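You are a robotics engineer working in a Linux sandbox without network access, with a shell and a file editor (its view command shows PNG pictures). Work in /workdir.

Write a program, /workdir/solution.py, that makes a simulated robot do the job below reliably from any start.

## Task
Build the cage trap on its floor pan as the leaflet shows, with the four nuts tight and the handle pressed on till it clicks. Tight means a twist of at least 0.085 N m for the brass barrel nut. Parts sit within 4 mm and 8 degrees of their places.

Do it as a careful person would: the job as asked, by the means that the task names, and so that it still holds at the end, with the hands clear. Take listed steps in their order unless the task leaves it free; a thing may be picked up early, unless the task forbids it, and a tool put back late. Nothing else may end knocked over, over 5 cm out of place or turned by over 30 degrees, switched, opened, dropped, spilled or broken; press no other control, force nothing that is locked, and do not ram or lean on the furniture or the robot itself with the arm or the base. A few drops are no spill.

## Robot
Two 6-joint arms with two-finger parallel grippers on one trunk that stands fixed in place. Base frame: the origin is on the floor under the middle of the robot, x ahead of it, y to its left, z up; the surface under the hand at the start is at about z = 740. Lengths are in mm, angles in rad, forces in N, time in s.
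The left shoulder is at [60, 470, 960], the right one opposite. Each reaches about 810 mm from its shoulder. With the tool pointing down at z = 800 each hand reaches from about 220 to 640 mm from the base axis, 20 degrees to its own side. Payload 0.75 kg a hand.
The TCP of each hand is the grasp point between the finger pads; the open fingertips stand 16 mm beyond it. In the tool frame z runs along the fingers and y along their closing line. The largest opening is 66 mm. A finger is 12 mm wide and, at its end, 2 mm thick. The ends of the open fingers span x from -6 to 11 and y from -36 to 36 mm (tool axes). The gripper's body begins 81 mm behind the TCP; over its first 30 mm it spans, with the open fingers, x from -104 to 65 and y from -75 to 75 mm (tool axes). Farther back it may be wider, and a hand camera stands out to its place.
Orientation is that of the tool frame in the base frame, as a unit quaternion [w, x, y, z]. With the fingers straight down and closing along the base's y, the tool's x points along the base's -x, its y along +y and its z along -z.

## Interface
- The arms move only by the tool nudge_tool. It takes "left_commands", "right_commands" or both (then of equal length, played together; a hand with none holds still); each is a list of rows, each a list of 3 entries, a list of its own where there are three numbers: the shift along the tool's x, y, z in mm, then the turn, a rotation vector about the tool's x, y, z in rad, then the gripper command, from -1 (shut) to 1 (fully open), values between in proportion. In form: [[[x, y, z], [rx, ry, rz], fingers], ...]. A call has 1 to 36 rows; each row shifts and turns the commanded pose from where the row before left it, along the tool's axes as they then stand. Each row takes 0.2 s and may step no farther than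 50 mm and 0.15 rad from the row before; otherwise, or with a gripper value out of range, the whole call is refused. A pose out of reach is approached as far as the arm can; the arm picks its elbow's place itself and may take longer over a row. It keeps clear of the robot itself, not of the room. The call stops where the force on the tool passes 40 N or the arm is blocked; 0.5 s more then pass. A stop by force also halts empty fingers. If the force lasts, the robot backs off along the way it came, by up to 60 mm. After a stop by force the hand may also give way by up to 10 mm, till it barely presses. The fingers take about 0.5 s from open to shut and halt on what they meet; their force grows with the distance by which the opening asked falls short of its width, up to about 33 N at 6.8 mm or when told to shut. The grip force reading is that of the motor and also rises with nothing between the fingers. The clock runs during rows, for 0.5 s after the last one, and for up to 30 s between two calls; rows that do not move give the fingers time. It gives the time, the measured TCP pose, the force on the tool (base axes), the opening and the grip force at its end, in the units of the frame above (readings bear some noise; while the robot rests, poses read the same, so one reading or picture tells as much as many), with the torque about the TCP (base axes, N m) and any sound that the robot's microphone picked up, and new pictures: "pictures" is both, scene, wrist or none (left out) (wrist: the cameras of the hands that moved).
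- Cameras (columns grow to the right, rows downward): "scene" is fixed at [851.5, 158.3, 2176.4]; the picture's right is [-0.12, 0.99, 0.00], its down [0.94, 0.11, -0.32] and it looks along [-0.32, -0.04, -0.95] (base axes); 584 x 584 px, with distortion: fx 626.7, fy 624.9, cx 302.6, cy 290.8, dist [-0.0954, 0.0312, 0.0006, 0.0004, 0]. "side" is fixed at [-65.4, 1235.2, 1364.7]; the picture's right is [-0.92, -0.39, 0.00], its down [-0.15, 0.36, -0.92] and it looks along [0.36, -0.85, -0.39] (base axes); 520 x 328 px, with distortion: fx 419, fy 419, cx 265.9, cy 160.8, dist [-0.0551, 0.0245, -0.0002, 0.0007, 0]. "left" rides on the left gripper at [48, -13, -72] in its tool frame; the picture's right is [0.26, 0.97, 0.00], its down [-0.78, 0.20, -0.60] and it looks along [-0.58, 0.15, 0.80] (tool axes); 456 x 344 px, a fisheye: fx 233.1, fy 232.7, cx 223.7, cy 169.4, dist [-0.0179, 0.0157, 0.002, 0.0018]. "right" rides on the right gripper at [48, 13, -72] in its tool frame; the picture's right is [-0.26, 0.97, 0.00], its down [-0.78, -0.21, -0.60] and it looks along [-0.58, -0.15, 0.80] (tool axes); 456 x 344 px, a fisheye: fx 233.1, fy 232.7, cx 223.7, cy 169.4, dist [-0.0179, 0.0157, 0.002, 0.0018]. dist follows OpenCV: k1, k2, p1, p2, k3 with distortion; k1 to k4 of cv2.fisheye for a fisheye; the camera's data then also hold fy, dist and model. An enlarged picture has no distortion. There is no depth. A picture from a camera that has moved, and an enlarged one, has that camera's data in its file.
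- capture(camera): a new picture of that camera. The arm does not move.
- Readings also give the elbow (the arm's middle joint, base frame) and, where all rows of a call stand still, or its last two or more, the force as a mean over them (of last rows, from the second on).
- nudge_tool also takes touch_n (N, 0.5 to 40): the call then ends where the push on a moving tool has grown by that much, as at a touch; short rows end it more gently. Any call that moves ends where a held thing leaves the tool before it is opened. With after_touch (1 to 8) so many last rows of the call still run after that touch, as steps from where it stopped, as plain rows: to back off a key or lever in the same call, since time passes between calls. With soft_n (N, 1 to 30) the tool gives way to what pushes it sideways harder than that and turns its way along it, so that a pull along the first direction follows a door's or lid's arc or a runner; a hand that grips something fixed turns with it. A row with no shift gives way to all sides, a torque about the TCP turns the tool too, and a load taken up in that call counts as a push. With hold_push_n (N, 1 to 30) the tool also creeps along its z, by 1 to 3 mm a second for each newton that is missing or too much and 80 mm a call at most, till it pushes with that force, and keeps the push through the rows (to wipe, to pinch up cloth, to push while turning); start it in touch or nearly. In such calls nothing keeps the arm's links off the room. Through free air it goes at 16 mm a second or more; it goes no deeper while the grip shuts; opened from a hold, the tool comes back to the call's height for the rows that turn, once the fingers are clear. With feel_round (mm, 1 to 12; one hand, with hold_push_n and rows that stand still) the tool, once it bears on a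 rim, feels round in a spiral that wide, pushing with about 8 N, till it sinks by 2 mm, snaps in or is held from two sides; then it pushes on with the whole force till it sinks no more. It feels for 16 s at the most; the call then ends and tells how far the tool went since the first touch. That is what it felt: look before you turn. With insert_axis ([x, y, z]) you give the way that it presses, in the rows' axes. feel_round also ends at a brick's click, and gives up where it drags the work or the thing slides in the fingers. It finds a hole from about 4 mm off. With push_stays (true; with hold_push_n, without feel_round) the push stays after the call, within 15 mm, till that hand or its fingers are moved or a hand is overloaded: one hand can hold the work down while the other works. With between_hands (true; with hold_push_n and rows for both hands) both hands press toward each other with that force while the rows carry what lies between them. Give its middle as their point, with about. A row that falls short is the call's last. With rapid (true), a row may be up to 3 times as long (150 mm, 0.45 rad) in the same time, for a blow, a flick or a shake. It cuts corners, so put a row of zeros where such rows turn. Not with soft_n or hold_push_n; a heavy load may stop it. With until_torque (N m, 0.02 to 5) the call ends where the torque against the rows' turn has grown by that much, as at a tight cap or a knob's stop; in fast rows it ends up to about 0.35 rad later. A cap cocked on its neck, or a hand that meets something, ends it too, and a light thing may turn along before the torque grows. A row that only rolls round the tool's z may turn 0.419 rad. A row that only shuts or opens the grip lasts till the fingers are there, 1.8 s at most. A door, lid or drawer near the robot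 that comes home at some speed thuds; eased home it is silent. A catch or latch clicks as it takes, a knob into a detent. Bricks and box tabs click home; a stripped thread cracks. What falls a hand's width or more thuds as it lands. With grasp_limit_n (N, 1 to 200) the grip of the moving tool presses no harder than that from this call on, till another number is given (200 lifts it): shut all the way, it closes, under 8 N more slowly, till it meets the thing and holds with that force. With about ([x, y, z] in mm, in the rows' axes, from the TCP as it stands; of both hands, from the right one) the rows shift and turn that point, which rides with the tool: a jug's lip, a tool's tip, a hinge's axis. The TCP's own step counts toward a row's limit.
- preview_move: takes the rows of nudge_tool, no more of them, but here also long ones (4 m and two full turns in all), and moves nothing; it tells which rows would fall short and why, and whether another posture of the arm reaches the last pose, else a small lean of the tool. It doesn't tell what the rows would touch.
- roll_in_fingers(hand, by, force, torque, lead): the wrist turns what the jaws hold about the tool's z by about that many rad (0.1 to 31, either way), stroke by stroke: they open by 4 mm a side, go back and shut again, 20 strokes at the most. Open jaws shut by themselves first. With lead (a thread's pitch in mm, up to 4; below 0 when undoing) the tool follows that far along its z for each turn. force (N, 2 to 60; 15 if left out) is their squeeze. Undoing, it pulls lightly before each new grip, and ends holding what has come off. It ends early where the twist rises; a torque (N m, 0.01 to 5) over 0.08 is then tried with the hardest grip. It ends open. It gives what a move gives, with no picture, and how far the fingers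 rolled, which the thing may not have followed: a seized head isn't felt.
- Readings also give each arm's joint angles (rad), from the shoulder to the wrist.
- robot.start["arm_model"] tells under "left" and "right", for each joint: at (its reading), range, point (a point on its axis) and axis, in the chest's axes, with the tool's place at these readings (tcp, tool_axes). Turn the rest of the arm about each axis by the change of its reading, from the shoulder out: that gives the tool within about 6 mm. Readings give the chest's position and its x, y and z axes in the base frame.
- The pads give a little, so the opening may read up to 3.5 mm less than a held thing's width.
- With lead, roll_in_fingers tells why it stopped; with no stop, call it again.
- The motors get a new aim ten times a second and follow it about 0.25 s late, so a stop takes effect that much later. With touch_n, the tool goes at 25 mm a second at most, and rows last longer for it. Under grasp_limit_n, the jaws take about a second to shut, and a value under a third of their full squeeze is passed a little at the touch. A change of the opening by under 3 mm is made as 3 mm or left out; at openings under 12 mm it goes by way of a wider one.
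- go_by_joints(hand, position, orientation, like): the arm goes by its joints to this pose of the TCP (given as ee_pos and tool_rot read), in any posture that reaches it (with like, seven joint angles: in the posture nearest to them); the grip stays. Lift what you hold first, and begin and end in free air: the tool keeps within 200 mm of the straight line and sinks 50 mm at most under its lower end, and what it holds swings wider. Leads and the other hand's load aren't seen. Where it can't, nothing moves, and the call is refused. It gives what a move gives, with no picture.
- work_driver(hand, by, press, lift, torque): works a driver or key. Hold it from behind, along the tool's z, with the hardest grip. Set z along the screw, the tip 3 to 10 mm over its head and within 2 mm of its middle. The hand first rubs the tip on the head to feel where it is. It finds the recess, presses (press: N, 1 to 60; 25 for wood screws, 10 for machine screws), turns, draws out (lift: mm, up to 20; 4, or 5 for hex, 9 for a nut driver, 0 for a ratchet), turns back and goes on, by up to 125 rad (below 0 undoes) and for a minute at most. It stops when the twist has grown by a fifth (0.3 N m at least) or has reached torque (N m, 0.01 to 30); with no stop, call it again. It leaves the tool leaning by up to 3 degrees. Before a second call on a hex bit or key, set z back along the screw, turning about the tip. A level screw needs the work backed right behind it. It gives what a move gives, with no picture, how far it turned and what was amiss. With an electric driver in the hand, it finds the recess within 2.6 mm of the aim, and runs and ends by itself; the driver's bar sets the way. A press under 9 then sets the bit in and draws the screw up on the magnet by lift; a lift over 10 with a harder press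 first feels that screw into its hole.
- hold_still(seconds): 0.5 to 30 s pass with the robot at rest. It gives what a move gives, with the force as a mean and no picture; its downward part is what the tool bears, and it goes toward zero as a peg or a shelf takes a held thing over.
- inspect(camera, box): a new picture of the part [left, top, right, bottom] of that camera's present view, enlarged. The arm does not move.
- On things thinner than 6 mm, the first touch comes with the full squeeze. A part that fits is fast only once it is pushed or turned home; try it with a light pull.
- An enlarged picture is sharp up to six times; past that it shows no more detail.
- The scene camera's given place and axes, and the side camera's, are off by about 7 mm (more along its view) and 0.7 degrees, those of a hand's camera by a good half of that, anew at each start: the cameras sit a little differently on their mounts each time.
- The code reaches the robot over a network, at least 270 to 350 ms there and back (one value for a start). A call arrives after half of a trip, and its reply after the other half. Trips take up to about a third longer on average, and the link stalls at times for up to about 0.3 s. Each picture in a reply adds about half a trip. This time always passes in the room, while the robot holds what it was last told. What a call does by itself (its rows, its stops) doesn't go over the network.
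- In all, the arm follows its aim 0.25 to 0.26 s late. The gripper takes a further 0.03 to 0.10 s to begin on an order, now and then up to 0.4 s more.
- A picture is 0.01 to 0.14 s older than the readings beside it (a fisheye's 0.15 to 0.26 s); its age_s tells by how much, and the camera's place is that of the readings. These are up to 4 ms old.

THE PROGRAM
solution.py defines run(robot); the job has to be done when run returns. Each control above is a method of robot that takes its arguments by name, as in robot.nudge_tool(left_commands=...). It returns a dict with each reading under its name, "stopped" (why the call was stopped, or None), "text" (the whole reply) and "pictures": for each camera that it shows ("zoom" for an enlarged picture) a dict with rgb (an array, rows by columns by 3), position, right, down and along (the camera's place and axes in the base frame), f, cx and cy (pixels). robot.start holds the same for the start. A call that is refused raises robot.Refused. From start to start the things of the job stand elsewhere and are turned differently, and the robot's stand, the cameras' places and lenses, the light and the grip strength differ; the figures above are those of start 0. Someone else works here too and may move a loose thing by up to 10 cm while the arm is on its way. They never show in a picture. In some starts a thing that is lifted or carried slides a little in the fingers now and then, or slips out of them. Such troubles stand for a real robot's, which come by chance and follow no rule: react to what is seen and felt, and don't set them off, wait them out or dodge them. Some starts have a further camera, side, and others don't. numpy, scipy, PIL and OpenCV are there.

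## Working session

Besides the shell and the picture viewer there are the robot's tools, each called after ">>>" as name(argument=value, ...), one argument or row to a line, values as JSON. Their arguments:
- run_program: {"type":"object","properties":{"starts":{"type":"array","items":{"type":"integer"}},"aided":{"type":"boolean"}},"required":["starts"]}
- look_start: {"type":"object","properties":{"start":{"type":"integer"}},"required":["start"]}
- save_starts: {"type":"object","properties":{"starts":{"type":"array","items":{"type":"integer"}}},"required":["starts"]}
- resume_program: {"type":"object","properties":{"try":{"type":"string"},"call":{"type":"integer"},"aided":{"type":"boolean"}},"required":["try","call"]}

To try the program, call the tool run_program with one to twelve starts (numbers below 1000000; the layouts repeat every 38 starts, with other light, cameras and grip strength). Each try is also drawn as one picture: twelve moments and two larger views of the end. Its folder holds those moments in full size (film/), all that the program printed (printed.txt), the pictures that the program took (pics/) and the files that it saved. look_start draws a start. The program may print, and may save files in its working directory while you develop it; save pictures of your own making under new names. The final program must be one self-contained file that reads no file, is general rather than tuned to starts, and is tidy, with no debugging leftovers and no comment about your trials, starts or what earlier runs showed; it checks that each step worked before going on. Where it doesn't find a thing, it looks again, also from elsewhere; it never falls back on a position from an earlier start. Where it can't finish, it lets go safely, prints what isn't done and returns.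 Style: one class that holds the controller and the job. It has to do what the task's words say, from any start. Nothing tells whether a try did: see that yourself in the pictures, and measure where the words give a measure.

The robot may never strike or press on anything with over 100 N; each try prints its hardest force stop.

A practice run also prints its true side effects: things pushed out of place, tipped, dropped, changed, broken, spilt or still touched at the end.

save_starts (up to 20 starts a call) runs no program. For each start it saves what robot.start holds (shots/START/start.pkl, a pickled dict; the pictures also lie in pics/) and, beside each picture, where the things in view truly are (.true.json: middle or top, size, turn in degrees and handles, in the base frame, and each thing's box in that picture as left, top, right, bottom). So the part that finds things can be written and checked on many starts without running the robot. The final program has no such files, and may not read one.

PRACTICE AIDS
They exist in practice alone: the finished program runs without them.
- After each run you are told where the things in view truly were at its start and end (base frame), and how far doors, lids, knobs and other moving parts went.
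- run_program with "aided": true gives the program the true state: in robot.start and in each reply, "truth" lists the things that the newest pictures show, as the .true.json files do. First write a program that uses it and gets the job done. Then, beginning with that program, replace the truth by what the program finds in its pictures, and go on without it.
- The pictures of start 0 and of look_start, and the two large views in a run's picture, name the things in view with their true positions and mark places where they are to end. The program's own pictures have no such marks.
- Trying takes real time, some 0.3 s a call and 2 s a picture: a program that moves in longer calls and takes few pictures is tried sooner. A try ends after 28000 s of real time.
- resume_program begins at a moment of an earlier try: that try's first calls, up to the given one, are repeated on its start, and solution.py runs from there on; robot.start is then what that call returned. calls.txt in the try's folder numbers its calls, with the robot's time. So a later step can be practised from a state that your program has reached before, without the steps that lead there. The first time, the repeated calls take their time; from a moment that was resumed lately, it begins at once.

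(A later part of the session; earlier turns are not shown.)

```bash
cd /workdir && cat src/h_job.py
```

```text
    # ------------------------------------------------------------ handling

    def make_way(self, arm, postures):
        """Parks the other arm if it is idle and near these postures."""
        other = self.other(arm)
        if not other.held and self.clearance(arm, postures, self.arm_solids(other), WIDE, 21, True).min() < 20:
            self.park(other)

    def take(self, arm, part, hold):
        """Looks at a part from close by, then shuts the fingers on it."""
        giver, solids, coming = self.holder(part), self.kit_solids(part) + self.scenery, approach(hold)
        play = next((play for play in PLAYS if self.fits(arm, part.shape, part, coming, play, solids)), 12)
        expected = part.pose @ coming.pose
        postures = self.solve(arm, self.stations(expected, 0, coming.steep))
        self.make_way(arm, postures)
        self.travel(arm, postures[0], hold.width + play)
        if giver:
            self.gauge(giver)
        else:
            self.locate(part, arm)
            part.haunts = [Record(pose=part.pose, entry=part.entry, drop=0, seat=None)]
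        goal = part.pose @ coming.pose
        if not (is_near(expected, goal, 3, 0.05) or is_near(expected, goal, 10, 0.15)
                and self.fits(arm, part.shape, part, varied(coming, room=coming.room - 2), play, solids)):
            raise RuntimeError(f"the {part.shape.name} has shifted")
        self.glide(arm, backed(goal, BACK / 2, coming.steep))
        self.glide(arm, goal, 10)
        self.settle(arm, goal, 1.6)
        self.shut(arm, hold.width, part.shape.squeeze)
        # The pads centre and square the part; it keeps only its offset in their plane.
        offset = between(shift(PINCH), inv(self.tool(arm)) @ goal @ shift(PINCH)) * IN_PADS
        arm.held, arm.grip, arm.width = part, motion(offset, PINCH) @ inv(hold.pose), hold.width
        arm.skew = between(shift(PINCH), inv(hold.pose) @ coming.pose @ shift(PINCH))

    def locate(self, part, arm):
        """Measures where a resting part is, and forgets its place if it is gone."""
        prior, upset, pivot = self.resting_prior(part.pose, 0.3), SHOVE, apply(part.pose, part.shape.paint.mean(0))
        if part.shape.slotted and part.entry:
            prior = upset = spread([1, 2, 0.3], [0.05, 0.005, 0.015], part.pose)
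        if not any(self.observe(part, cameras, prior, upset, pivot) for cameras in ([arm, self.scene], [arm])):
            part.pose, part.entry = None, 0
            raise RuntimeError(f"the {part.shape.name} is not where it was")

    def gauge(self, arm):
        """Measures how the held part sits in the fingers, and tells whether it has stayed put there."""
        part, tool, before = arm.held, self.tool(arm), arm.grip
        skew = np.kron(np.eye(2), tool[:3, :3]) @ arm.skew
        if not self.observe(part, self.arms, spread([1.5, 0.5, 1.5], [0.008, 0.04, 0.012], tool),
                            spread([7, 0, 7], [0, 0.2, 0], tool) + 0.4 * np.outer(skew, skew), apply(tool, PINCH)):
            raise RuntimeError(f"the {part.shape.name} is not to be seen in the {arm.name} hand")
        arm.grip = inv(self.tool(arm)) @ part.pose
        return is_near(inv(before), inv(arm.grip), 3.5, 0.08)

    def feel_round(self, arm, goal, radius):
        """Circles and twists the held part a little round a pose, so that it finds its way in."""
        phase = np.linspace(0, 1, 14)[1:]
        angle = self.random.uniform(0, 2 * np.pi) + 13 * phase
        twist = np.sin(0.6 * angle) / max(abs(arm.held.shape.corners[:, :2]).max(), 30)
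        steps = radius * np.sqrt(abs(np.sin(np.pi * phase)))[:, None] * np.c_[
            np.cos(angle), np.sin(angle), np.zeros((len(phase), 3)), twist]
        self.follow(arm, self.solve(arm, motion(steps, goal[:3, 3]) @ goal @ inv(arm.grip)), touching=True)

    @staticmethod
    def zigzag(form, ledge, side=1, scale=1.0):
        """The poses that take a panel's lower corners past a ledge and into their grooves, one after the other."""
        across, first, second = np.transpose([(-2.5, 4, 14), (-2.5, -0.5, 9.5), (-2.5, -5, 5), (0, -5.5, 4.5),
                                              (2, -6, 4), (2, -6.5, 0), (2, -7, -3.5), (1, -8, -7), (0, -9, -9)])
        return (ledge @ shift(np.c_[side * across, 0 * across, scale * (first + second) / 2])
                @ turn(Y, side * scale * (second - first) / np.ptp(form.corners[:, X])))

    def offer(self, arm, place):
        """Brings the held part to its entry, and a panel on into its grooves."""
        form, entry = arm.held.shape, rise(place.entry) @ place.pose
        tools = (self.zigzag(form, entry) if form.slotted else [rise(3) @ entry]) @ inv(arm.grip)
        self.glide(arm, tools[0], 8)
        if place.entry:
            self.settle(arm, tools[0], np.array([1, 1, 2.5]) + 0.5 * form.slotted, apply(arm.grip, form.corners[::2]))
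        if form.slotted:
            self.follow(arm, self.solve(arm, tools[1:]), touching=True)

    def lower(self, arm, place):
        """Lowers the held part into its place, feeling round where it sticks."""
        part, form, grip, stalls, inside = arm.held, arm.held.shape, arm.grip, 0, place.entry < 13

        def heights():
            return (apply(part.pose, form.corners) - apply(place.pose, form.corners))[:, Z]

        def is_inside():
            self.gauge(arm)
            play = 3.5 if heights().mean() < place.entry - 6 else 11
            if np.ptp(heights()) > 8 + 100 * form.lean or not is_near(
                    rise(heights().mean()) @ place.pose, part.pose, play, 0.1 + form.lean):
                raise RuntimeError(f"the {form.name} has missed its way in")
            if norm((arm.grip - grip)[:3, Z]) > 0.25:
                raise RuntimeError(f"the {form.name} has turned in the fingers")
            return heights().max() < place.entry - 3

        while heights().mean() > 2.2 and (stalls < 2 or heights().min() > 0.5):
            inside = inside or (heights().mean() < place.entry - 6 and is_inside())
            stride = 15 if inside and place.entry > 20 else 6
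            aim = max(heights().mean() - stride, 0 if place.drop else -2.8)
            self.glide(arm, rise(aim) @ place.pose @ inv(arm.grip), 8, touching=True)
            if heights().mean() > max(aim + (5 if stride > 6 and aim > 0 else 2.8), 2.2):
                stalls += 1
                if stalls > 7:
                    raise RuntimeError(f"the {form.name} sticks {heights().mean():.0f} mm above its place")
                inside = is_inside() or inside
                if form.slotted:
                    ledge = rise(heights().max()) @ place.pose @ shift([0, (0, 0, 2, -2)[stalls // 2], 0])
                    poses = self.zigzag(form, ledge, (-1) ** stalls, 0.7)
                    self.follow(arm, self.solve(arm, np.r_[poses[:1], poses] @ inv(arm.grip)), touching=True)
                else:
                    self.feel_round(arm, rise(max(heights().mean() - 3, aim)) @ place.pose, 1.2 + 0.4 * stalls)
        if place.entry and norm(between(place.pose, part.pose)[:2]) > 5.5:
            raise RuntimeError(f"the {form.name} has come down beside its place")

    def put(self, arm, place):
        """Puts the held part into a place, lets go and checks that it is there; if it has slid, it needs a new plan."""
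        part, entered = arm.held, self.is_entered(arm.held, place)
        postures = self.solve(arm, self.stations(place.pose @ inv(arm.grip), self.lift(place)))
        self.make_way(arm, postures)
        if not entered:
            self.travel(arm, postures[-1])
        self.watch(self.other(arm), apply(part.pose, part.shape.paint), self.tool(arm)[:3, Y], keep_off=postures[:3:2])
        part.haunts[1:] = [place]
        if not self.gauge(arm):
            return
        try:
            if entered:
                self.glide(arm, rise(part.pose[Z, 3] - place.pose[Z, 3]) @ place.pose @ inv(arm.grip), touching=True)
            else:
                self.offer(arm, place)
            self.clicked = False
            self.lower(arm, place)
            if place.seat and part.shape.snaps:
                self.press(arm, place)
                place.seat.part = part
        except RuntimeError:
            self.follow(arm, arm.joints[None], touching=True)
            self.glide(arm, rise(place.pose[Z, 3] + self.lift(place) - part.pose[Z, 3]) @ self.tool(arm), touching=True)
            raise
        self.loosen(arm, arm.width + 10)
        part.pose, part.entry = rise(-place.drop) @ place.pose, place.entry + place.drop
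        self.back_off(arm)
        if not self.confirm(part, place, self.arms):
            raise RuntimeError(f"the {part.shape.name} is not to be seen where it was put")
        if place.seat and not place.seat.part:
            raise RuntimeError(f"the {part.shape.name} does not sit as it should")

    def confirm(self, part, place, cameras):
        """Whether a part is to be seen about a place. If that is a seat, and it sits well there, it now fills it."""
        rest = rise(-place.drop) @ place.pose
        part.pose, part.entry = rest, place.entry + place.drop
        seen = self.observe(part, cameras, spread(1, 0.015), spread([4, 4, 4 + place.drop / 3], 0.1))
        if seen and place.seat and not part.shape.snaps and is_near(rest, part.pose, *SEATED):
            place.seat.part = part
        return seen

    @staticmethod
    def is_entered(part, place):
        """Whether a part is already on the rod or in the grooves that lead to a place."""
        offset = between(place.pose, part.pose)
        return (norm(offset[:2]) < 2.5 and offset[Z] < place.entry - 8
                and norm(part.pose[:3, Z] - place.pose[:3, Z]) < 0.04)

    def press(self, arm, place):
        """Pushes the held part straight down, harder and harder, till it clicks."""
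        for force in (14, 28, 38, 46, 54):  # friction takes over a third of it
            if not self.clicked:
                posture = self.solve(arm, rise(arm.held.pose[Z, 3] - place.pose[Z, 3]) @ place.pose @ inv(arm.grip))
                torque = gravity_torque(posture, -force / 9.81)
                push = np.clip(5 * (torque - gravity_torque(posture, 0)), -1, 1)
                with contextlib.suppress(RuntimeError):  # a stop by force may come with the click
                    self.send(arm, np.linspace(arm.command, posture - SAG * torque - push * STICTION, 4)[1:])
        if not self.clicked:
            raise RuntimeError(f"the {arm.held.shape.name} has not clicked")

    def carry(self, move):
        """Makes a planned move: takes the part up if need be, then puts it down or hands it over."""
        part, arm = move.part, move.arm
        if not arm.held:
            self.take(arm, part, move.hold)
            lift = 5 if self.is_entered(part, move.place) else self.lift(part)
            self.glide(arm, rise(lift) @ self.tool(arm), touching=True)
            part.entry = 0
        if move.place.aloft:
            posture = self.solve(arm, move.place.pose @ inv(arm.grip))
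            self.make_way(arm, posture)
            self.travel(arm, posture)
            self.take(self.other(arm), part, move.next_hold)
            self.loosen(arm, arm.width + 14)
            self.back_off(arm)
        else:
            self.put(arm, move.place)

    # ------------------------------------------------------------ nuts

    def best_stroke(self, foot):
        """The arm, grasp and angles of the clockwise stroke round a nut that turns it fastest, if there is one."""
        solids, strokes = self.kit_solids() + self.scenery, []
        for arm, hold in itertools.product(self.arms, grasps(14, [(0, 0, 10.5)], [0], 60, depth=1)):
            angles = -np.arange(0, 4 * np.pi, 0.4 / (1 + 2.5 * abs(hold.pose[X, Z])))
            postures = self.solve(arm, foot @ turn(Z, angles) @ hold.pose, 0)
            free = (self.leeway(postures) > 0.08) & (abs(np.diff(postures, axis=0, prepend=9)).max(1) < 0.6)
            if free.any():
                free[free] = self.clearance(arm, postures[free], solids, 26, limit=1) > 0
            for is_free, run in itertools.groupby(range(len(free)), free.__getitem__):
                run = list(run)
                if is_free and np.ptp(angles[run]) > 0.8 and postures[run, 2].mean() > STEADY:
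                    speed = np.ptp(angles[run]) / (len(run) + 9)
                    strokes.append((speed * (1 + 0.3 * self.whim * self.random.random()), arm, hold, angles[run]))
        return max(strokes, key=lambda stroke: stroke[0], default=())[1:]

    def wring(self, arm, tools):
        """Turns a nut through these tool poses with the hardest grip, and tells whether it has resisted.

        A tight nut shows in the twist about its axis, and in the jaws riding up and down on its knurls.
        """
        self.settle(arm, tools[0], 1.3)
        self.shut(arm, 14, 200)
        twists, openings = [], []
        for tool in tools[1:]:
            self.follow(arm, self.solve(arm, tool)[None], touching=True)
            force, torque = (self.reply[arm.name + key] for key in ("_ft_force", "_wrist_torque"))
            twists.append((torque - np.cross(tool[:3, :3] @ PINCH, force) / 1000)[Z])
            openings.append(arm.opening)
        self.follow(arm, self.solve(arm, tools[-2::-1]), 26)
        return max(twists) > TIGHT and np.ptp(openings) > 0.15 and min(openings) > 11

    def spin(self, arm, tools, count):
        """Turns a nut through these tool poses so many times, with a light grip."""
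        self.settle(arm, tools[0], 2)
        stroke = self.solve(arm, np.r_[tools[1:], tools[-2::-1]])
        self.follow(arm, np.tile(stroke, (count, 1)), np.tile(np.repeat([0, 26], len(tools) - 1), count),
                    touching=True, grasp_limit_n=8)
        self.synchronise(arm, self.at_ease(arm))

    def tighten(self, seat):
        """Runs a seat's nut down its rod, then turns it tight."""
        part, foot = seat.part, rise(-THREAD) @ seat.pose
        if not (stroke := self.best_stroke(foot)):
            raise RuntimeError("no hand can turn the nut")
        arm, hold, angles = stroke
        postures = self.solve(arm, foot @ turn(Z, angles[::2]) @ hold.pose)

        def measure():
            if not self.observe(part, self.arms, spread([0.4, 0.4, 1.5], 0.01), spread([1, 1, 2], 0)):
                seat.part = part.pose = None
                raise RuntimeError("the nut is not to be seen on its rod")
            return apply(part.pose, part.shape.middle)[Z] - part.shape.middle[Z] - NUT_SEAT

        self.make_way(arm, postures)
        self.travel(arm, self.solve(arm, rise(30) @ self.tool(arm, postures[0])), 26)
        self.watch(self.other(arm), apply(rise(12) @ part.pose, part.shape.corners), np.zeros(3),
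                   elevations=(0.1, 0.45), keep_off=postures)
        height = measure()
        foot[:2, 3] += np.clip(apply(part.pose, part.shape.middle)[:2] - foot[:2, 3], -3, 3)
        tools, twist = (foot @ turn(Z, some) @ hold.pose for some in (angles, angles[0] - np.linspace(0, 0.8, 8)))
        self.glide(arm, rise(height / 2) @ tools[0], 10)
        datum, way = max(height - THREAD, 0), 0
        for _ in range(9):
            if way < 1.9 and height < 1.6 and self.wring(arm, twist) and self.wring(arm, twist):
                self.glide(arm, rise(30) @ self.tool(arm))
                self.synchronise(arm, self.at_ease(arm))
                return
            way = np.clip(height - datum + 0.3, 0.4, 1.9)
            count = int(np.ceil(2 * np.pi * way / PITCH / np.ptp(angles)))
            self.spin(arm, rise(0.5 * max(height - way, 0) - 0.4) @ tools, count)
            height = measure()
        raise RuntimeError("the nut does not get tight")

    # ------------------------------------------------------------ the board

    def is_too_far(self, seat):
        """Whether the board has to come nearer, and still may, for the hands to work at a seat."""
        if self.board_start[X, 3] > DRAW - 10 or min(arm.base[X, 3] for arm in self.arms) > -490:
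            return False
        form, goals, self.daring = seat.shape, self.goals(seat), DARING[0]
        solids = self.kit_solids(*self.spares(form)) + self.scenery
        if seat.part:
            return form.name == "nut" and not self.best_stroke(rise(-THREAD) @ seat.pose)
        return seat.moves + seat.failures > 7 or not any(
            self.fits(self.arms[a], form, goals[k], form.grasps[g], 10, solids)
            for a, k, g in ranked(self.efforts(form, goals, form.grasps, form.lean)))

    def grip_board(self, arm):
        """Grips a rack, a peg or the foot of a post at the arm's own end of the board."""
        holds, place, solids = list(self.jig.shape.grasps), site(0, 0, 0), self.kit_solids() + self.scenery
        for part in self.spares():
            holds += placed(part.pose, grasps(20, [(0, -3, 18)], (0, 180), 75)) * (part.entry == PEG_TOP)
        for a, _, g in ranked(self.efforts(self.jig.shape, [place], holds, 0, 0.1)):
            goal, width = holds[g].pose, holds[g].width
            is_own = self.arms[a] is arm and arm.side * goal[Y, 3] > 230
            if is_own and self.fits(arm, self.jig.shape, place, holds[g], 14, solids):
                self.travel(arm, self.solve(arm, backed(goal, BACK, 0)), width + 14)
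                self.glide(arm, goal, 10)
                self.settle(arm, goal, 1.6)
                self.shut(arm, width, 200)
                return self.tool(arm)
        raise RuntimeError(f"the {arm.name} hand finds no hold on the board")

    def draw_board(self):
        """Draws the board a little nearer with both hands, once the parts that lie beside it have been put onto it."""
        strays = [part for part in self.spares()
                  if self.holder(part) or apply(part.pose, part.shape.skin)[:, Z].min() < -5]
        if move := self.clearing_move(sorted(strays, key=lambda part: not self.holder(part))):
            self.carry(move)
            return
        if strays:
            raise RuntimeError(f"the {strays[0].shape.name} cannot be put onto the board")
        grips, leads = [self.grip_board(arm) for arm in self.arms], np.zeros((2, 3))
        ways = [DRAW - (self.board_start @ grip - grip)[X, 3] for grip in grips]

        def moves():
            return np.array([(self.tool(arm) - grip)[:3, 3] for arm, grip in zip(self.arms, grips)])

        try:
            while (rests := ways + moves()[:, X]).max() > 3 and rests.min() > -2 and abs(leads - moves()).max() < 25:
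                a = rests.argmax()
                leads[a] -= 3, 0, 0.3 * moves()[a, Z]
                self.follow(self.arms[a], self.solve(self.arms[a], shift(leads[[a]]) @ grips[a]), touching=True)
        finally:
            self.rebase(shift(-moves().mean(0) * [1, 1, 0]))
        for arm in self.arms:
            self.loosen(arm, arm.opening + 14)
        for arm in self.arms:
            self.back_off(arm)
            self.watch(arm, SPIKES, np.zeros(3), (300, 400), (0.8, 1.3), stay=False)
        self.track_jig(self.arms, 0)

    # ------------------------------------------------------------ the job

    def prepare(self):
        self.find_jig()
        for arm in self.arms:
            self.calibrate(arm)
            self.park(arm)
        self.survey()

    def is_cut_off(self, part):
        """Whether the trap, once built, would keep the hands from a loose part."""
        if part.home or distance([TRAP], part.pose[None, :3, 3], 150.0)[0] > 140:
            return False
        seat, scenery = next(seat for seat in self.seats[::-1] if seat.shape is part.shape), self.scenery
        self.scenery = scenery + [TRAP]
        move = self.plan(part, self.goals(seat), makeshifts=[])
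        self.scenery = scenery
        return not move or move.cost > 5

    def clearing_move(self, parts):
        """A move that brings one of these parts toward a handy place, or None."""
        for part, self.daring in itertools.product(parts, DARING):
            if move := self.plan_aside(part):
                return move
        return None

    def next_move(self, seat):
        """The move that best brings on the filling of a seat, or clears the way for it."""
        spares = self.spares(seat.shape)
        in_the_way = [arm.held for arm in self.arms if arm.held and arm.held.shape is not seat.shape]
        if seat.shape.name == "corner post" and len(spares) == len(RODS) and seat.moves < 8:
            in_the_way += [part for part in self.spares() if not self.holder(part) and self.is_cut_off(part)]
        held = [part for part in spares if self.holder(part)]
        detour = -10 if held and seat.failures % 4 == 3 and seat.just_failed else 3 + 2 * seat.moves
        if not held and (move := self.clearing_move(in_the_way)):
            return move
        for self.daring in DARING:
            if moves := list(filter(None, (self.plan(part, self.goals(seat), detour) for part in held or spares))):
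                return min(moves, key=lambda move: move.cost - 9 * self.is_entered(move.part, seat)
                           + 7 * is_upright(move.part.pose))
            if move := next(filter(None, map(self.plan_aside, held or spares)), None):
                return move
        raise RuntimeError(f"there is no way to bring the {seat.shape.name} to its place")

    def advance(self, seat):
        """Takes the next step toward having a seat's part fast in it."""
        self.track_jig([self.scene])
        if not seat.part:
            self.seek(seat.shape)
        if self.is_too_far(seat):
            self.draw_board()
        elif not seat.part:
            self.carry(self.next_move(seat))
        else:
            if seat.shape.name == "nut":
                self.tighten(seat)
            seat.done = True

    def recover(self):
        """Takes stock after a failed step: what has left a hand has to be sought anew, and empty hands draw back."""
        for arm in self.arms:
            self.synchronise(arm, self.at_ease(arm))
            if arm.held and arm.opening < max(arm.width - 6, 0.9):
                lost, arm.held = arm.held, None
                lost.pose, lost.entry = lost.pose if self.holder(lost) else None, 0
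            if arm.held:
                with contextlib.suppress(RuntimeError):
                    self.gauge(arm)
            if not arm.held and not arm.jaws:
                self.loosen(arm, arm.opening + 10)
            if not arm.held and self.clearance(arm, arm.joints, self.obstacles(arm), arm.opening)[0] < 8:
                self.back_off(arm)

    def assemble(self):
        """Fills the seats in their order, trying again after whatever goes wrong."""
        while seat := next((seat for seat in self.seats if not seat.done), None):
            if seat.failures > 24 or seat.moves > 24:
                raise RuntimeError(f"the {seat.shape.name} does not get to its place")
            self.whim = min(0.5 * seat.failures, 5)
            try:
                self.advance(seat)
                seat.moves, seat.just_failed = seat.moves + 1, False
            except (RuntimeError, self.robot.Refused) as error:
                print(f"Trying again, since {error}.")
                seat.failures, seat.just_failed = seat.failures + 1, True
                with contextlib.suppress(RuntimeError, self.robot.Refused):
                    self.recover()

    def withdraw(self):
        """Sets aside whatever the hands still hold, and brings them clear of the work."""
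        for arm in self.arms * 5:
            with contextlib.suppress(RuntimeError, self.robot.Refused):
                self.recover()
                if arm.held and (move := self.plan_aside(arm.held)):
                    self.carry(move)
                else:
                    self.park(arm)

    def build(self):
        try:
            self.prepare()
            self.assemble()
        except (RuntimeError, self.robot.Refused) as error:
            undone = ", ".join(seat.shape.name for seat in self.seats if not seat.done)
            print(f"Stopped, since {error}. Not done: {undone}.")
        if self.scenery:
            self.withdraw()


def run(robot):
    TrapBuilder(robot).build()
```

```bash
cd /workdir && cat src/f_find.py; sed -n 98,106p src/b_kit.py
```

```text
    # ------------------------------------------------------------ finding parts

    def observe(self, part, cameras, prior, upset, pivot=None):
        """Updates a part's pose from new pictures of these cameras, or else of all; False if they don't show it.

        The prior tells how far off it usually is, the upset how much farther it may have been pushed or have sunk.
        It may also have turned about its own axis. The pivot of a held part is where the fingers pinch it.
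        """
        form, solids = part.shape, self.kit_solids(part)
        views = self.pictures(cameras, apply(part.pose, form.corners), 18)
        best = self.align(views, form, part.pose, prior, solids, pivot)

        def better(fit):
            if self.holder(part) and distance(placed(fit.pose, form.solids), pivot[None])[0] > 5:
                return best
            return fit if fit.match * min(fit.count / max(best.count, 1), 1) ** 0.5 > best.match + 0.025 else best

        for guess in shift(np.outer((0, -0.15, -0.3), upset[Z, :3])) @ part.pose:
            best = better(self.align(views, form, guess, prior + upset, solids, pivot))
        for twin in self.align_twins(views, form, best.pose, prior, solids):
            best = better(twin)
        sunken = distance([self.jig.shape.solids[0], ROOM[0]], apply(best.pose, form.skin)).min() < -4.5
        if sunken or best.count < 100 or best.match < MATCH + 0.15 * self.lacks_colour(views, form, best.pose, solids):
            return len(cameras) < len(self.cameras) and self.observe(part, self.cameras, prior, upset, pivot)
        part.pose = best.pose @ turn(Z, form.round * between(best.pose, part.pose)[3:] @ best.pose[:3, Z])
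        return True

    def align_twins(self, views, form, pose, prior, solids):
        """The fits of a part that is turned about its own axis, to where it looks much the same."""
        return [self.align(views, form, twin, prior + spread(0, [0, 0, 0.25], twin), solids, twin[:3, 3])
                for twin in pose @ form.twins]

    def colours(self, view, points):
        """A view's colours at these points; black outside it."""
        pixels = np.float32(self.project(view, points)).reshape(-1, points.shape[-2], 2)
        return cv2.remap(view.image, pixels, None, cv2.INTER_LINEAR).reshape(points.shape)

    def has_colour(self, view, points, colour):
        red, green, blue = np.moveaxis(self.colours(view, points) * view.camera.balance, -1, 0)
        low, high = np.transpose(colour)
        measures = np.stack([(red + 3) / (green + 3), (green + 3) / (blue + 3), green], -1)
        return ((measures > low) & (measures < high)).all(-1)

    def lacks_colour(self, views, form, pose, solids):
        """Whether the views show hardly any of a part's colour where they should. Bare metal may have any."""
        points = apply(pose, form.paint)
        seen = [self.colours(view, points).any(1) & ~hidden(solids + view.arms, points, view.pose[:3, 3])
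                for view in views]
        coloured = [self.has_colour(view, points, form.colour) for view in views]
        return form.colour is not GREY and np.sum(coloured, where=seen) < 0.22 * np.sum(seen)

    def relief(self):
        """The points of a level grid, each on top of whatever is known to be there."""
        points = grid(*[np.arange(*span, CELL) for span in FIELD], [0]).reshape(np.ptp(FIELD[X]) // CELL, -1, 3)
        points[..., Z] = ground(points)
        tops = skin(grown(self.kit_solids()[1:], -0.4), CELL)
        np.maximum.at(points[..., Z], cells(tops), tops[:, Z])
        return points

    def agreement(self, views, form, points):
        """How far the views agree on a part's colour at a grid's points, above all where no known body has it."""
        masks = np.array([self.has_colour(view, points, form.colour) for view in views])
        some, kin = masks.any(0), (form.colour, GREY if form.colour is BLACK else None)
        known = grown(self.kit_solids(), 1)
        alike = grown(self.kit_solids(*[part for part in self.parts if part.shape.colour not in kin])[1:], 1.5)
        alike += BEYOND * (GREY in kin)
        votes, voters, shares = 0, 0.5, np.zeros(some.shape)
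        for view, mask in zip(views, masks):
            eye = view.pose[:3, 3]
            seen = self.colours(view, points).any(2)[some] & ~hidden(known + view.arms, points[some], eye)
            votes += (mask[some] & seen) * (1 - 0.7 * hidden(alike, 2 * points[some] - eye, eye))
            voters += seen
        shares[some] = votes / voters
        return cv2.GaussianBlur(shares, (0, 0), 2)

    def spots(self, views, form, relief):
        """Where a part is likeliest to be by its colour, however it rests, even jutting out over the board."""
        for view in views:
            board = self.colours(view, relief)[relief[..., Z] == 0]
            if board.any(1).sum() > 3000:
                view.camera.balance = BOARD_COLOUR / np.median(board[board.any(1)], axis=0)
        levels = apply(form.rests, form.skin)[..., Z]
        heights = (levels.max(1) if form.mirrors else apply(form.rests, form.paint)[..., Z].mean(1)) - levels.min(1)
        points = np.array([floor + [0, 0, height] for floor in (relief, relief * [1, 1, 0])
                           for height in np.linspace(heights.min(), heights.max(), 1 + (np.ptp(heights) > 8))])
        cover, spots = np.array([self.agreement(views, form, level) * (level[..., Z] < 135) for level in points]), []
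        while cover.max() > 0.18 and len(spots) < 10:
            spots.append(points[np.unravel_index(cover.argmax(), cover.shape)])
            cover[norm((points - spots[-1])[..., :2], axis=-1) < 12 + 0.35 * np.ptp(form.paint, axis=0).max()] = 0
        return spots

    def coloured_share(self, views, form, poses):
        """How much of a part has its colour in the views, for each pose."""
        shares = [self.has_colour(view, apply(poses, form.paint[::2]), form.colour).mean(-1) for view in views]
        return np.sort(shares, axis=0)[-2:].mean(0)

    @staticmethod
    def landings(relief, points, pivot, offsets):
        """The motions that shift a body by each offset and let it sink onto the relief, level or tipped."""
        points = points[np.argsort(points[:, Z])[:len(points) // 2:1 + len(points) // 100]]
        under, slopes = points + offsets[:, None], grid(*[np.array([0, 1, -1, 2, -2, 3, -3]) / 10] * 2)
        floors = np.maximum(relief[..., Z][cells(under)] - points[:, Z], ground(under) - points[0, Z])
        lifts = (np.float32(floors[:, None]) - np.float32(slopes @ (points - pivot)[:, :2].T)).max(2)
        heights = lifts + 3 * norm(slopes, axis=1)
        k, tip = np.nonzero((heights == heights.min(1, keepdims=True)) | ~slopes.any(1))
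        return motion(np.c_[offsets[k, :2], lifts[k, tip], slopes[tip, Y], -slopes[tip, X], 0 * k], pivot)

    def erase_known(self, view):
        """Takes the edges of the known bodies out of a view's edge maps."""
        layers, solids = self.edge_map(view, 0), self.kit_solids()
        known = np.zeros((len(layers), *layers[0].shape), np.uint8)
        for body in [self.jig] + [part for part in self.parts if part.pose is not None]:
            line = self.outline(view, body.shape, body.pose, solids)
            for slants in (line.slants + np.c_[[-1, 0, 1]]) % len(layers):
                known[slants, *line.pixels.round().astype(int).T[::-1]] = 1
        for layer, mask in zip(layers, known):
            layer *= 1 - 0.8 * cv2.dilate(mask, np.ones((7, 7)))

    def recognise(self, views, form, spot, relief):
        """The best fit of a part that rests somehow near a spot; its score tells how distinct its edges are."""
        reach, solids, guesses = 9 + 0.35 * np.ptp(form.paint, axis=0).max(), self.kit_solids(), []
        offsets = grid(*[np.linspace(-reach, reach, 27)] * 2, [0])
        for view in views:
            self.erase_known(view)
        for rest in form.rests:
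            pose = shift(spot - apply(rest, form.paint.mean(0))) @ rest
            motions = self.landings(relief, apply(pose, form.skin), spot, offsets)
            if not (form.mirrors and is_upright(pose)):
                motions = motions[np.argsort(-self.coloured_share(views, form, motions @ pose))[:120]]
            scores = self.rate([self.outline(view, form, pose, []) for view in views], motions, 2, 80)
            guesses.append((scores.max(), motions[scores.argmax()] @ pose))

        def merit(fit):
            fit.score = self.rate([self.outline(view, form, fit.pose, solids) for view in views], UPRIGHT, 1, 999)[0]
            share = form.mirrors and is_upright(fit.pose) or self.coloured_share(views, form, fit.pose)
            fit.score *= min(1, share / 0.5, fit.count / 40)
            toppled_outward = np.sign(spot[X]) * fit.pose[X, Z]
            return fit.score * fit.match * fit.count ** 0.6 * (1 + 0.12 * is_upright(fit.pose) + 0.05 * toppled_outward)

        best = max((self.align(views, form, pose, self.resting_prior(pose, 1.2), solids)
                    for _, pose in sorted(guesses, key=lambda guess: -guess[0])[:2 + len(guesses) // 25]), key=merit)
        if not is_upright(best.pose):
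            flipped = best.pose @ motion(np.pi * np.eye(6)[3 + Y], form.solids[0].pose[:3, 3])
            best = max(best, self.align(views, form, flipped, self.resting_prior(flipped, 1), solids), key=merit)
        twins = self.align_twins(views, form, best.pose, self.resting_prior(best.pose, 1), solids)
        return max([best, *twins], key=merit)

    @staticmethod
    def resting_prior(pose, depth):
        """How far off a resting part may be: one that does not stand upright also by a depth, and in its tilt."""
        return spread([2, 2, 0.15], [0.003, 0.003, 0.06]) if is_upright(pose) else spread([2, 2, depth], 0.09)

    def survey(self):
        """Looks over the board for the parts whose places are not known, and closely where one may be."""
        tiles, views = [grid((-270, 160), (y - 170, y + 170), (0, 30)) for y in (-320, 0, 320)], []
        for camera in self.cameras:
            own = [view for view in (self.look(camera, tile) for tile in tiles) if view]
            views += own if own and self.register(own) else []
        for form in {part.shape.name: part.shape for part in self.parts if part.pose is None}.values():
            for spot in self.spots(views, form, relief := self.relief()):
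                missing = [part for part in self.parts if part.shape is form and part.pose is None]
                close = missing and self.pictures(self.cameras, spot[None], 12 + np.ptp(form.corners, axis=0).max())
                fit = close and self.recognise(close, form, spot, relief)
                if (fit and fit.match > 0.9 * MATCH and fit.score > form.distinct
                        and apply(fit.pose, form.middle)[X] < FIELD[X][1]):
                    missing[0].pose = fit.pose

    def seek(self, form):
        """Searches from ever new standpoints for the parts that are missing, longest for those of one shape."""
        for part in self.parts:
            if part.pose is None and not any(self.confirm(part, place, self.cameras) for place in part.haunts[::-1]):
                part.pose, part.entry = None, 0
        while missing := [part.shape.name for part in self.parts if part.pose is None]:
            if self.searches >= 3 and form.name not in missing:
                return
            if self.searches >= 8:
                raise RuntimeError(f"a {form.name} is nowhere to be seen")
            for arm in self.arms:
                if self.searches:
                    self.watch(arm, grid((-200, 120), arm.side * np.array([0, 400]), [20]), self.random.normal(size=3),
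                               (380, 520), (0.7, 1.4), stay=False)
                else:
                    self.park(arm)
            self.searches += 1
            self.survey()
        self.searches = 0

    def spares(self, form=None):
        """The parts, or those of one shape, that have been found and are in no seat yet."""
        return [part for part in self.parts if part.shape is (form or part.shape) and part.pose is not None
                and not any(seat.part is part for seat in self.seats)]

    def watch(self, arm, points, axis, ranges=(220, 400), elevations=(0.15, 0.8), keep_off=(), stay=True):
        """Brings an idle arm's camera to where it sees these points well, if possible along an axis."""
        other, target = self.other(arm), points.mean(0)
        screens = self.kit_solids(other.held) + self.arm_solids(other)
        solids = self.obstacles(arm) + [each for joints in keep_off for each in self.arm_solids(other, joints)]
        postures = np.r_[[arm.joints], self.vantages(arm, target, ranges, elevations, 3000)[:50]]
        cameras = self.camera_pose(arm, postures)
        sights = target - cameras[:, :3, 3]
        worth = np.array([1 - hidden(screens, points, eye).mean() for eye in cameras[:, :3, 3]])
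        worth *= (0.7 + abs(unit(sights) @ unit(axis))) * np.minimum(380 / norm(sights, axis=1), 1)
        worth[0] *= 1.5 * stay * (unit(sights[0]) @ (cameras[0] @ turn(X, 0.38))[:3, Z] > 0.95)
        for joints in postures[np.argsort(0.1 * abs(postures - arm.joints).max(1) - worth)]:
            if self.clearance(arm, joints, solids, WIDE, limit=26)[0] < 25:
                continue
            if (joints == arm.joints).all():
                return
            if stops := self.route(arm, joints, attempts=10):
                self.traverse(arm, stops)
                return
        self.park(arm)
    frame = [solid(half_length, 1.5, (z, z + 3), X, "sides") for z in (0, height - 3)]
    frame += [solid((half_length * side, (half_length - 3) * side), 1.5, (0, height), Z, "sides") for side in SIDES]
    along = (half_length - 14) * np.sin(np.linspace(-1.4, 1.4, 7 if half_length > 60 else 3))
    return shape(frame + [solid(half_length - 4, 0.6, (4, height - 4), edges="none")], name=name, colour=colour,
                 mass=4e-6 * half_length * height, likes=spun(UPRIGHT, 2), slotted=True, drops=drops,
                 grasps=grasps(3, grid(along, [0], [height - 16]), (0, 180), 90)
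                 + grasps(3, grid(along, [0], [height - 8]), (0, 180), 90, 0.8)
                 + edge_grasps(height, height / 2, 0) * (height < WIDE),
                 rests=spun(turn(X, [0, np.pi / 2]), 24, np.pi))
```

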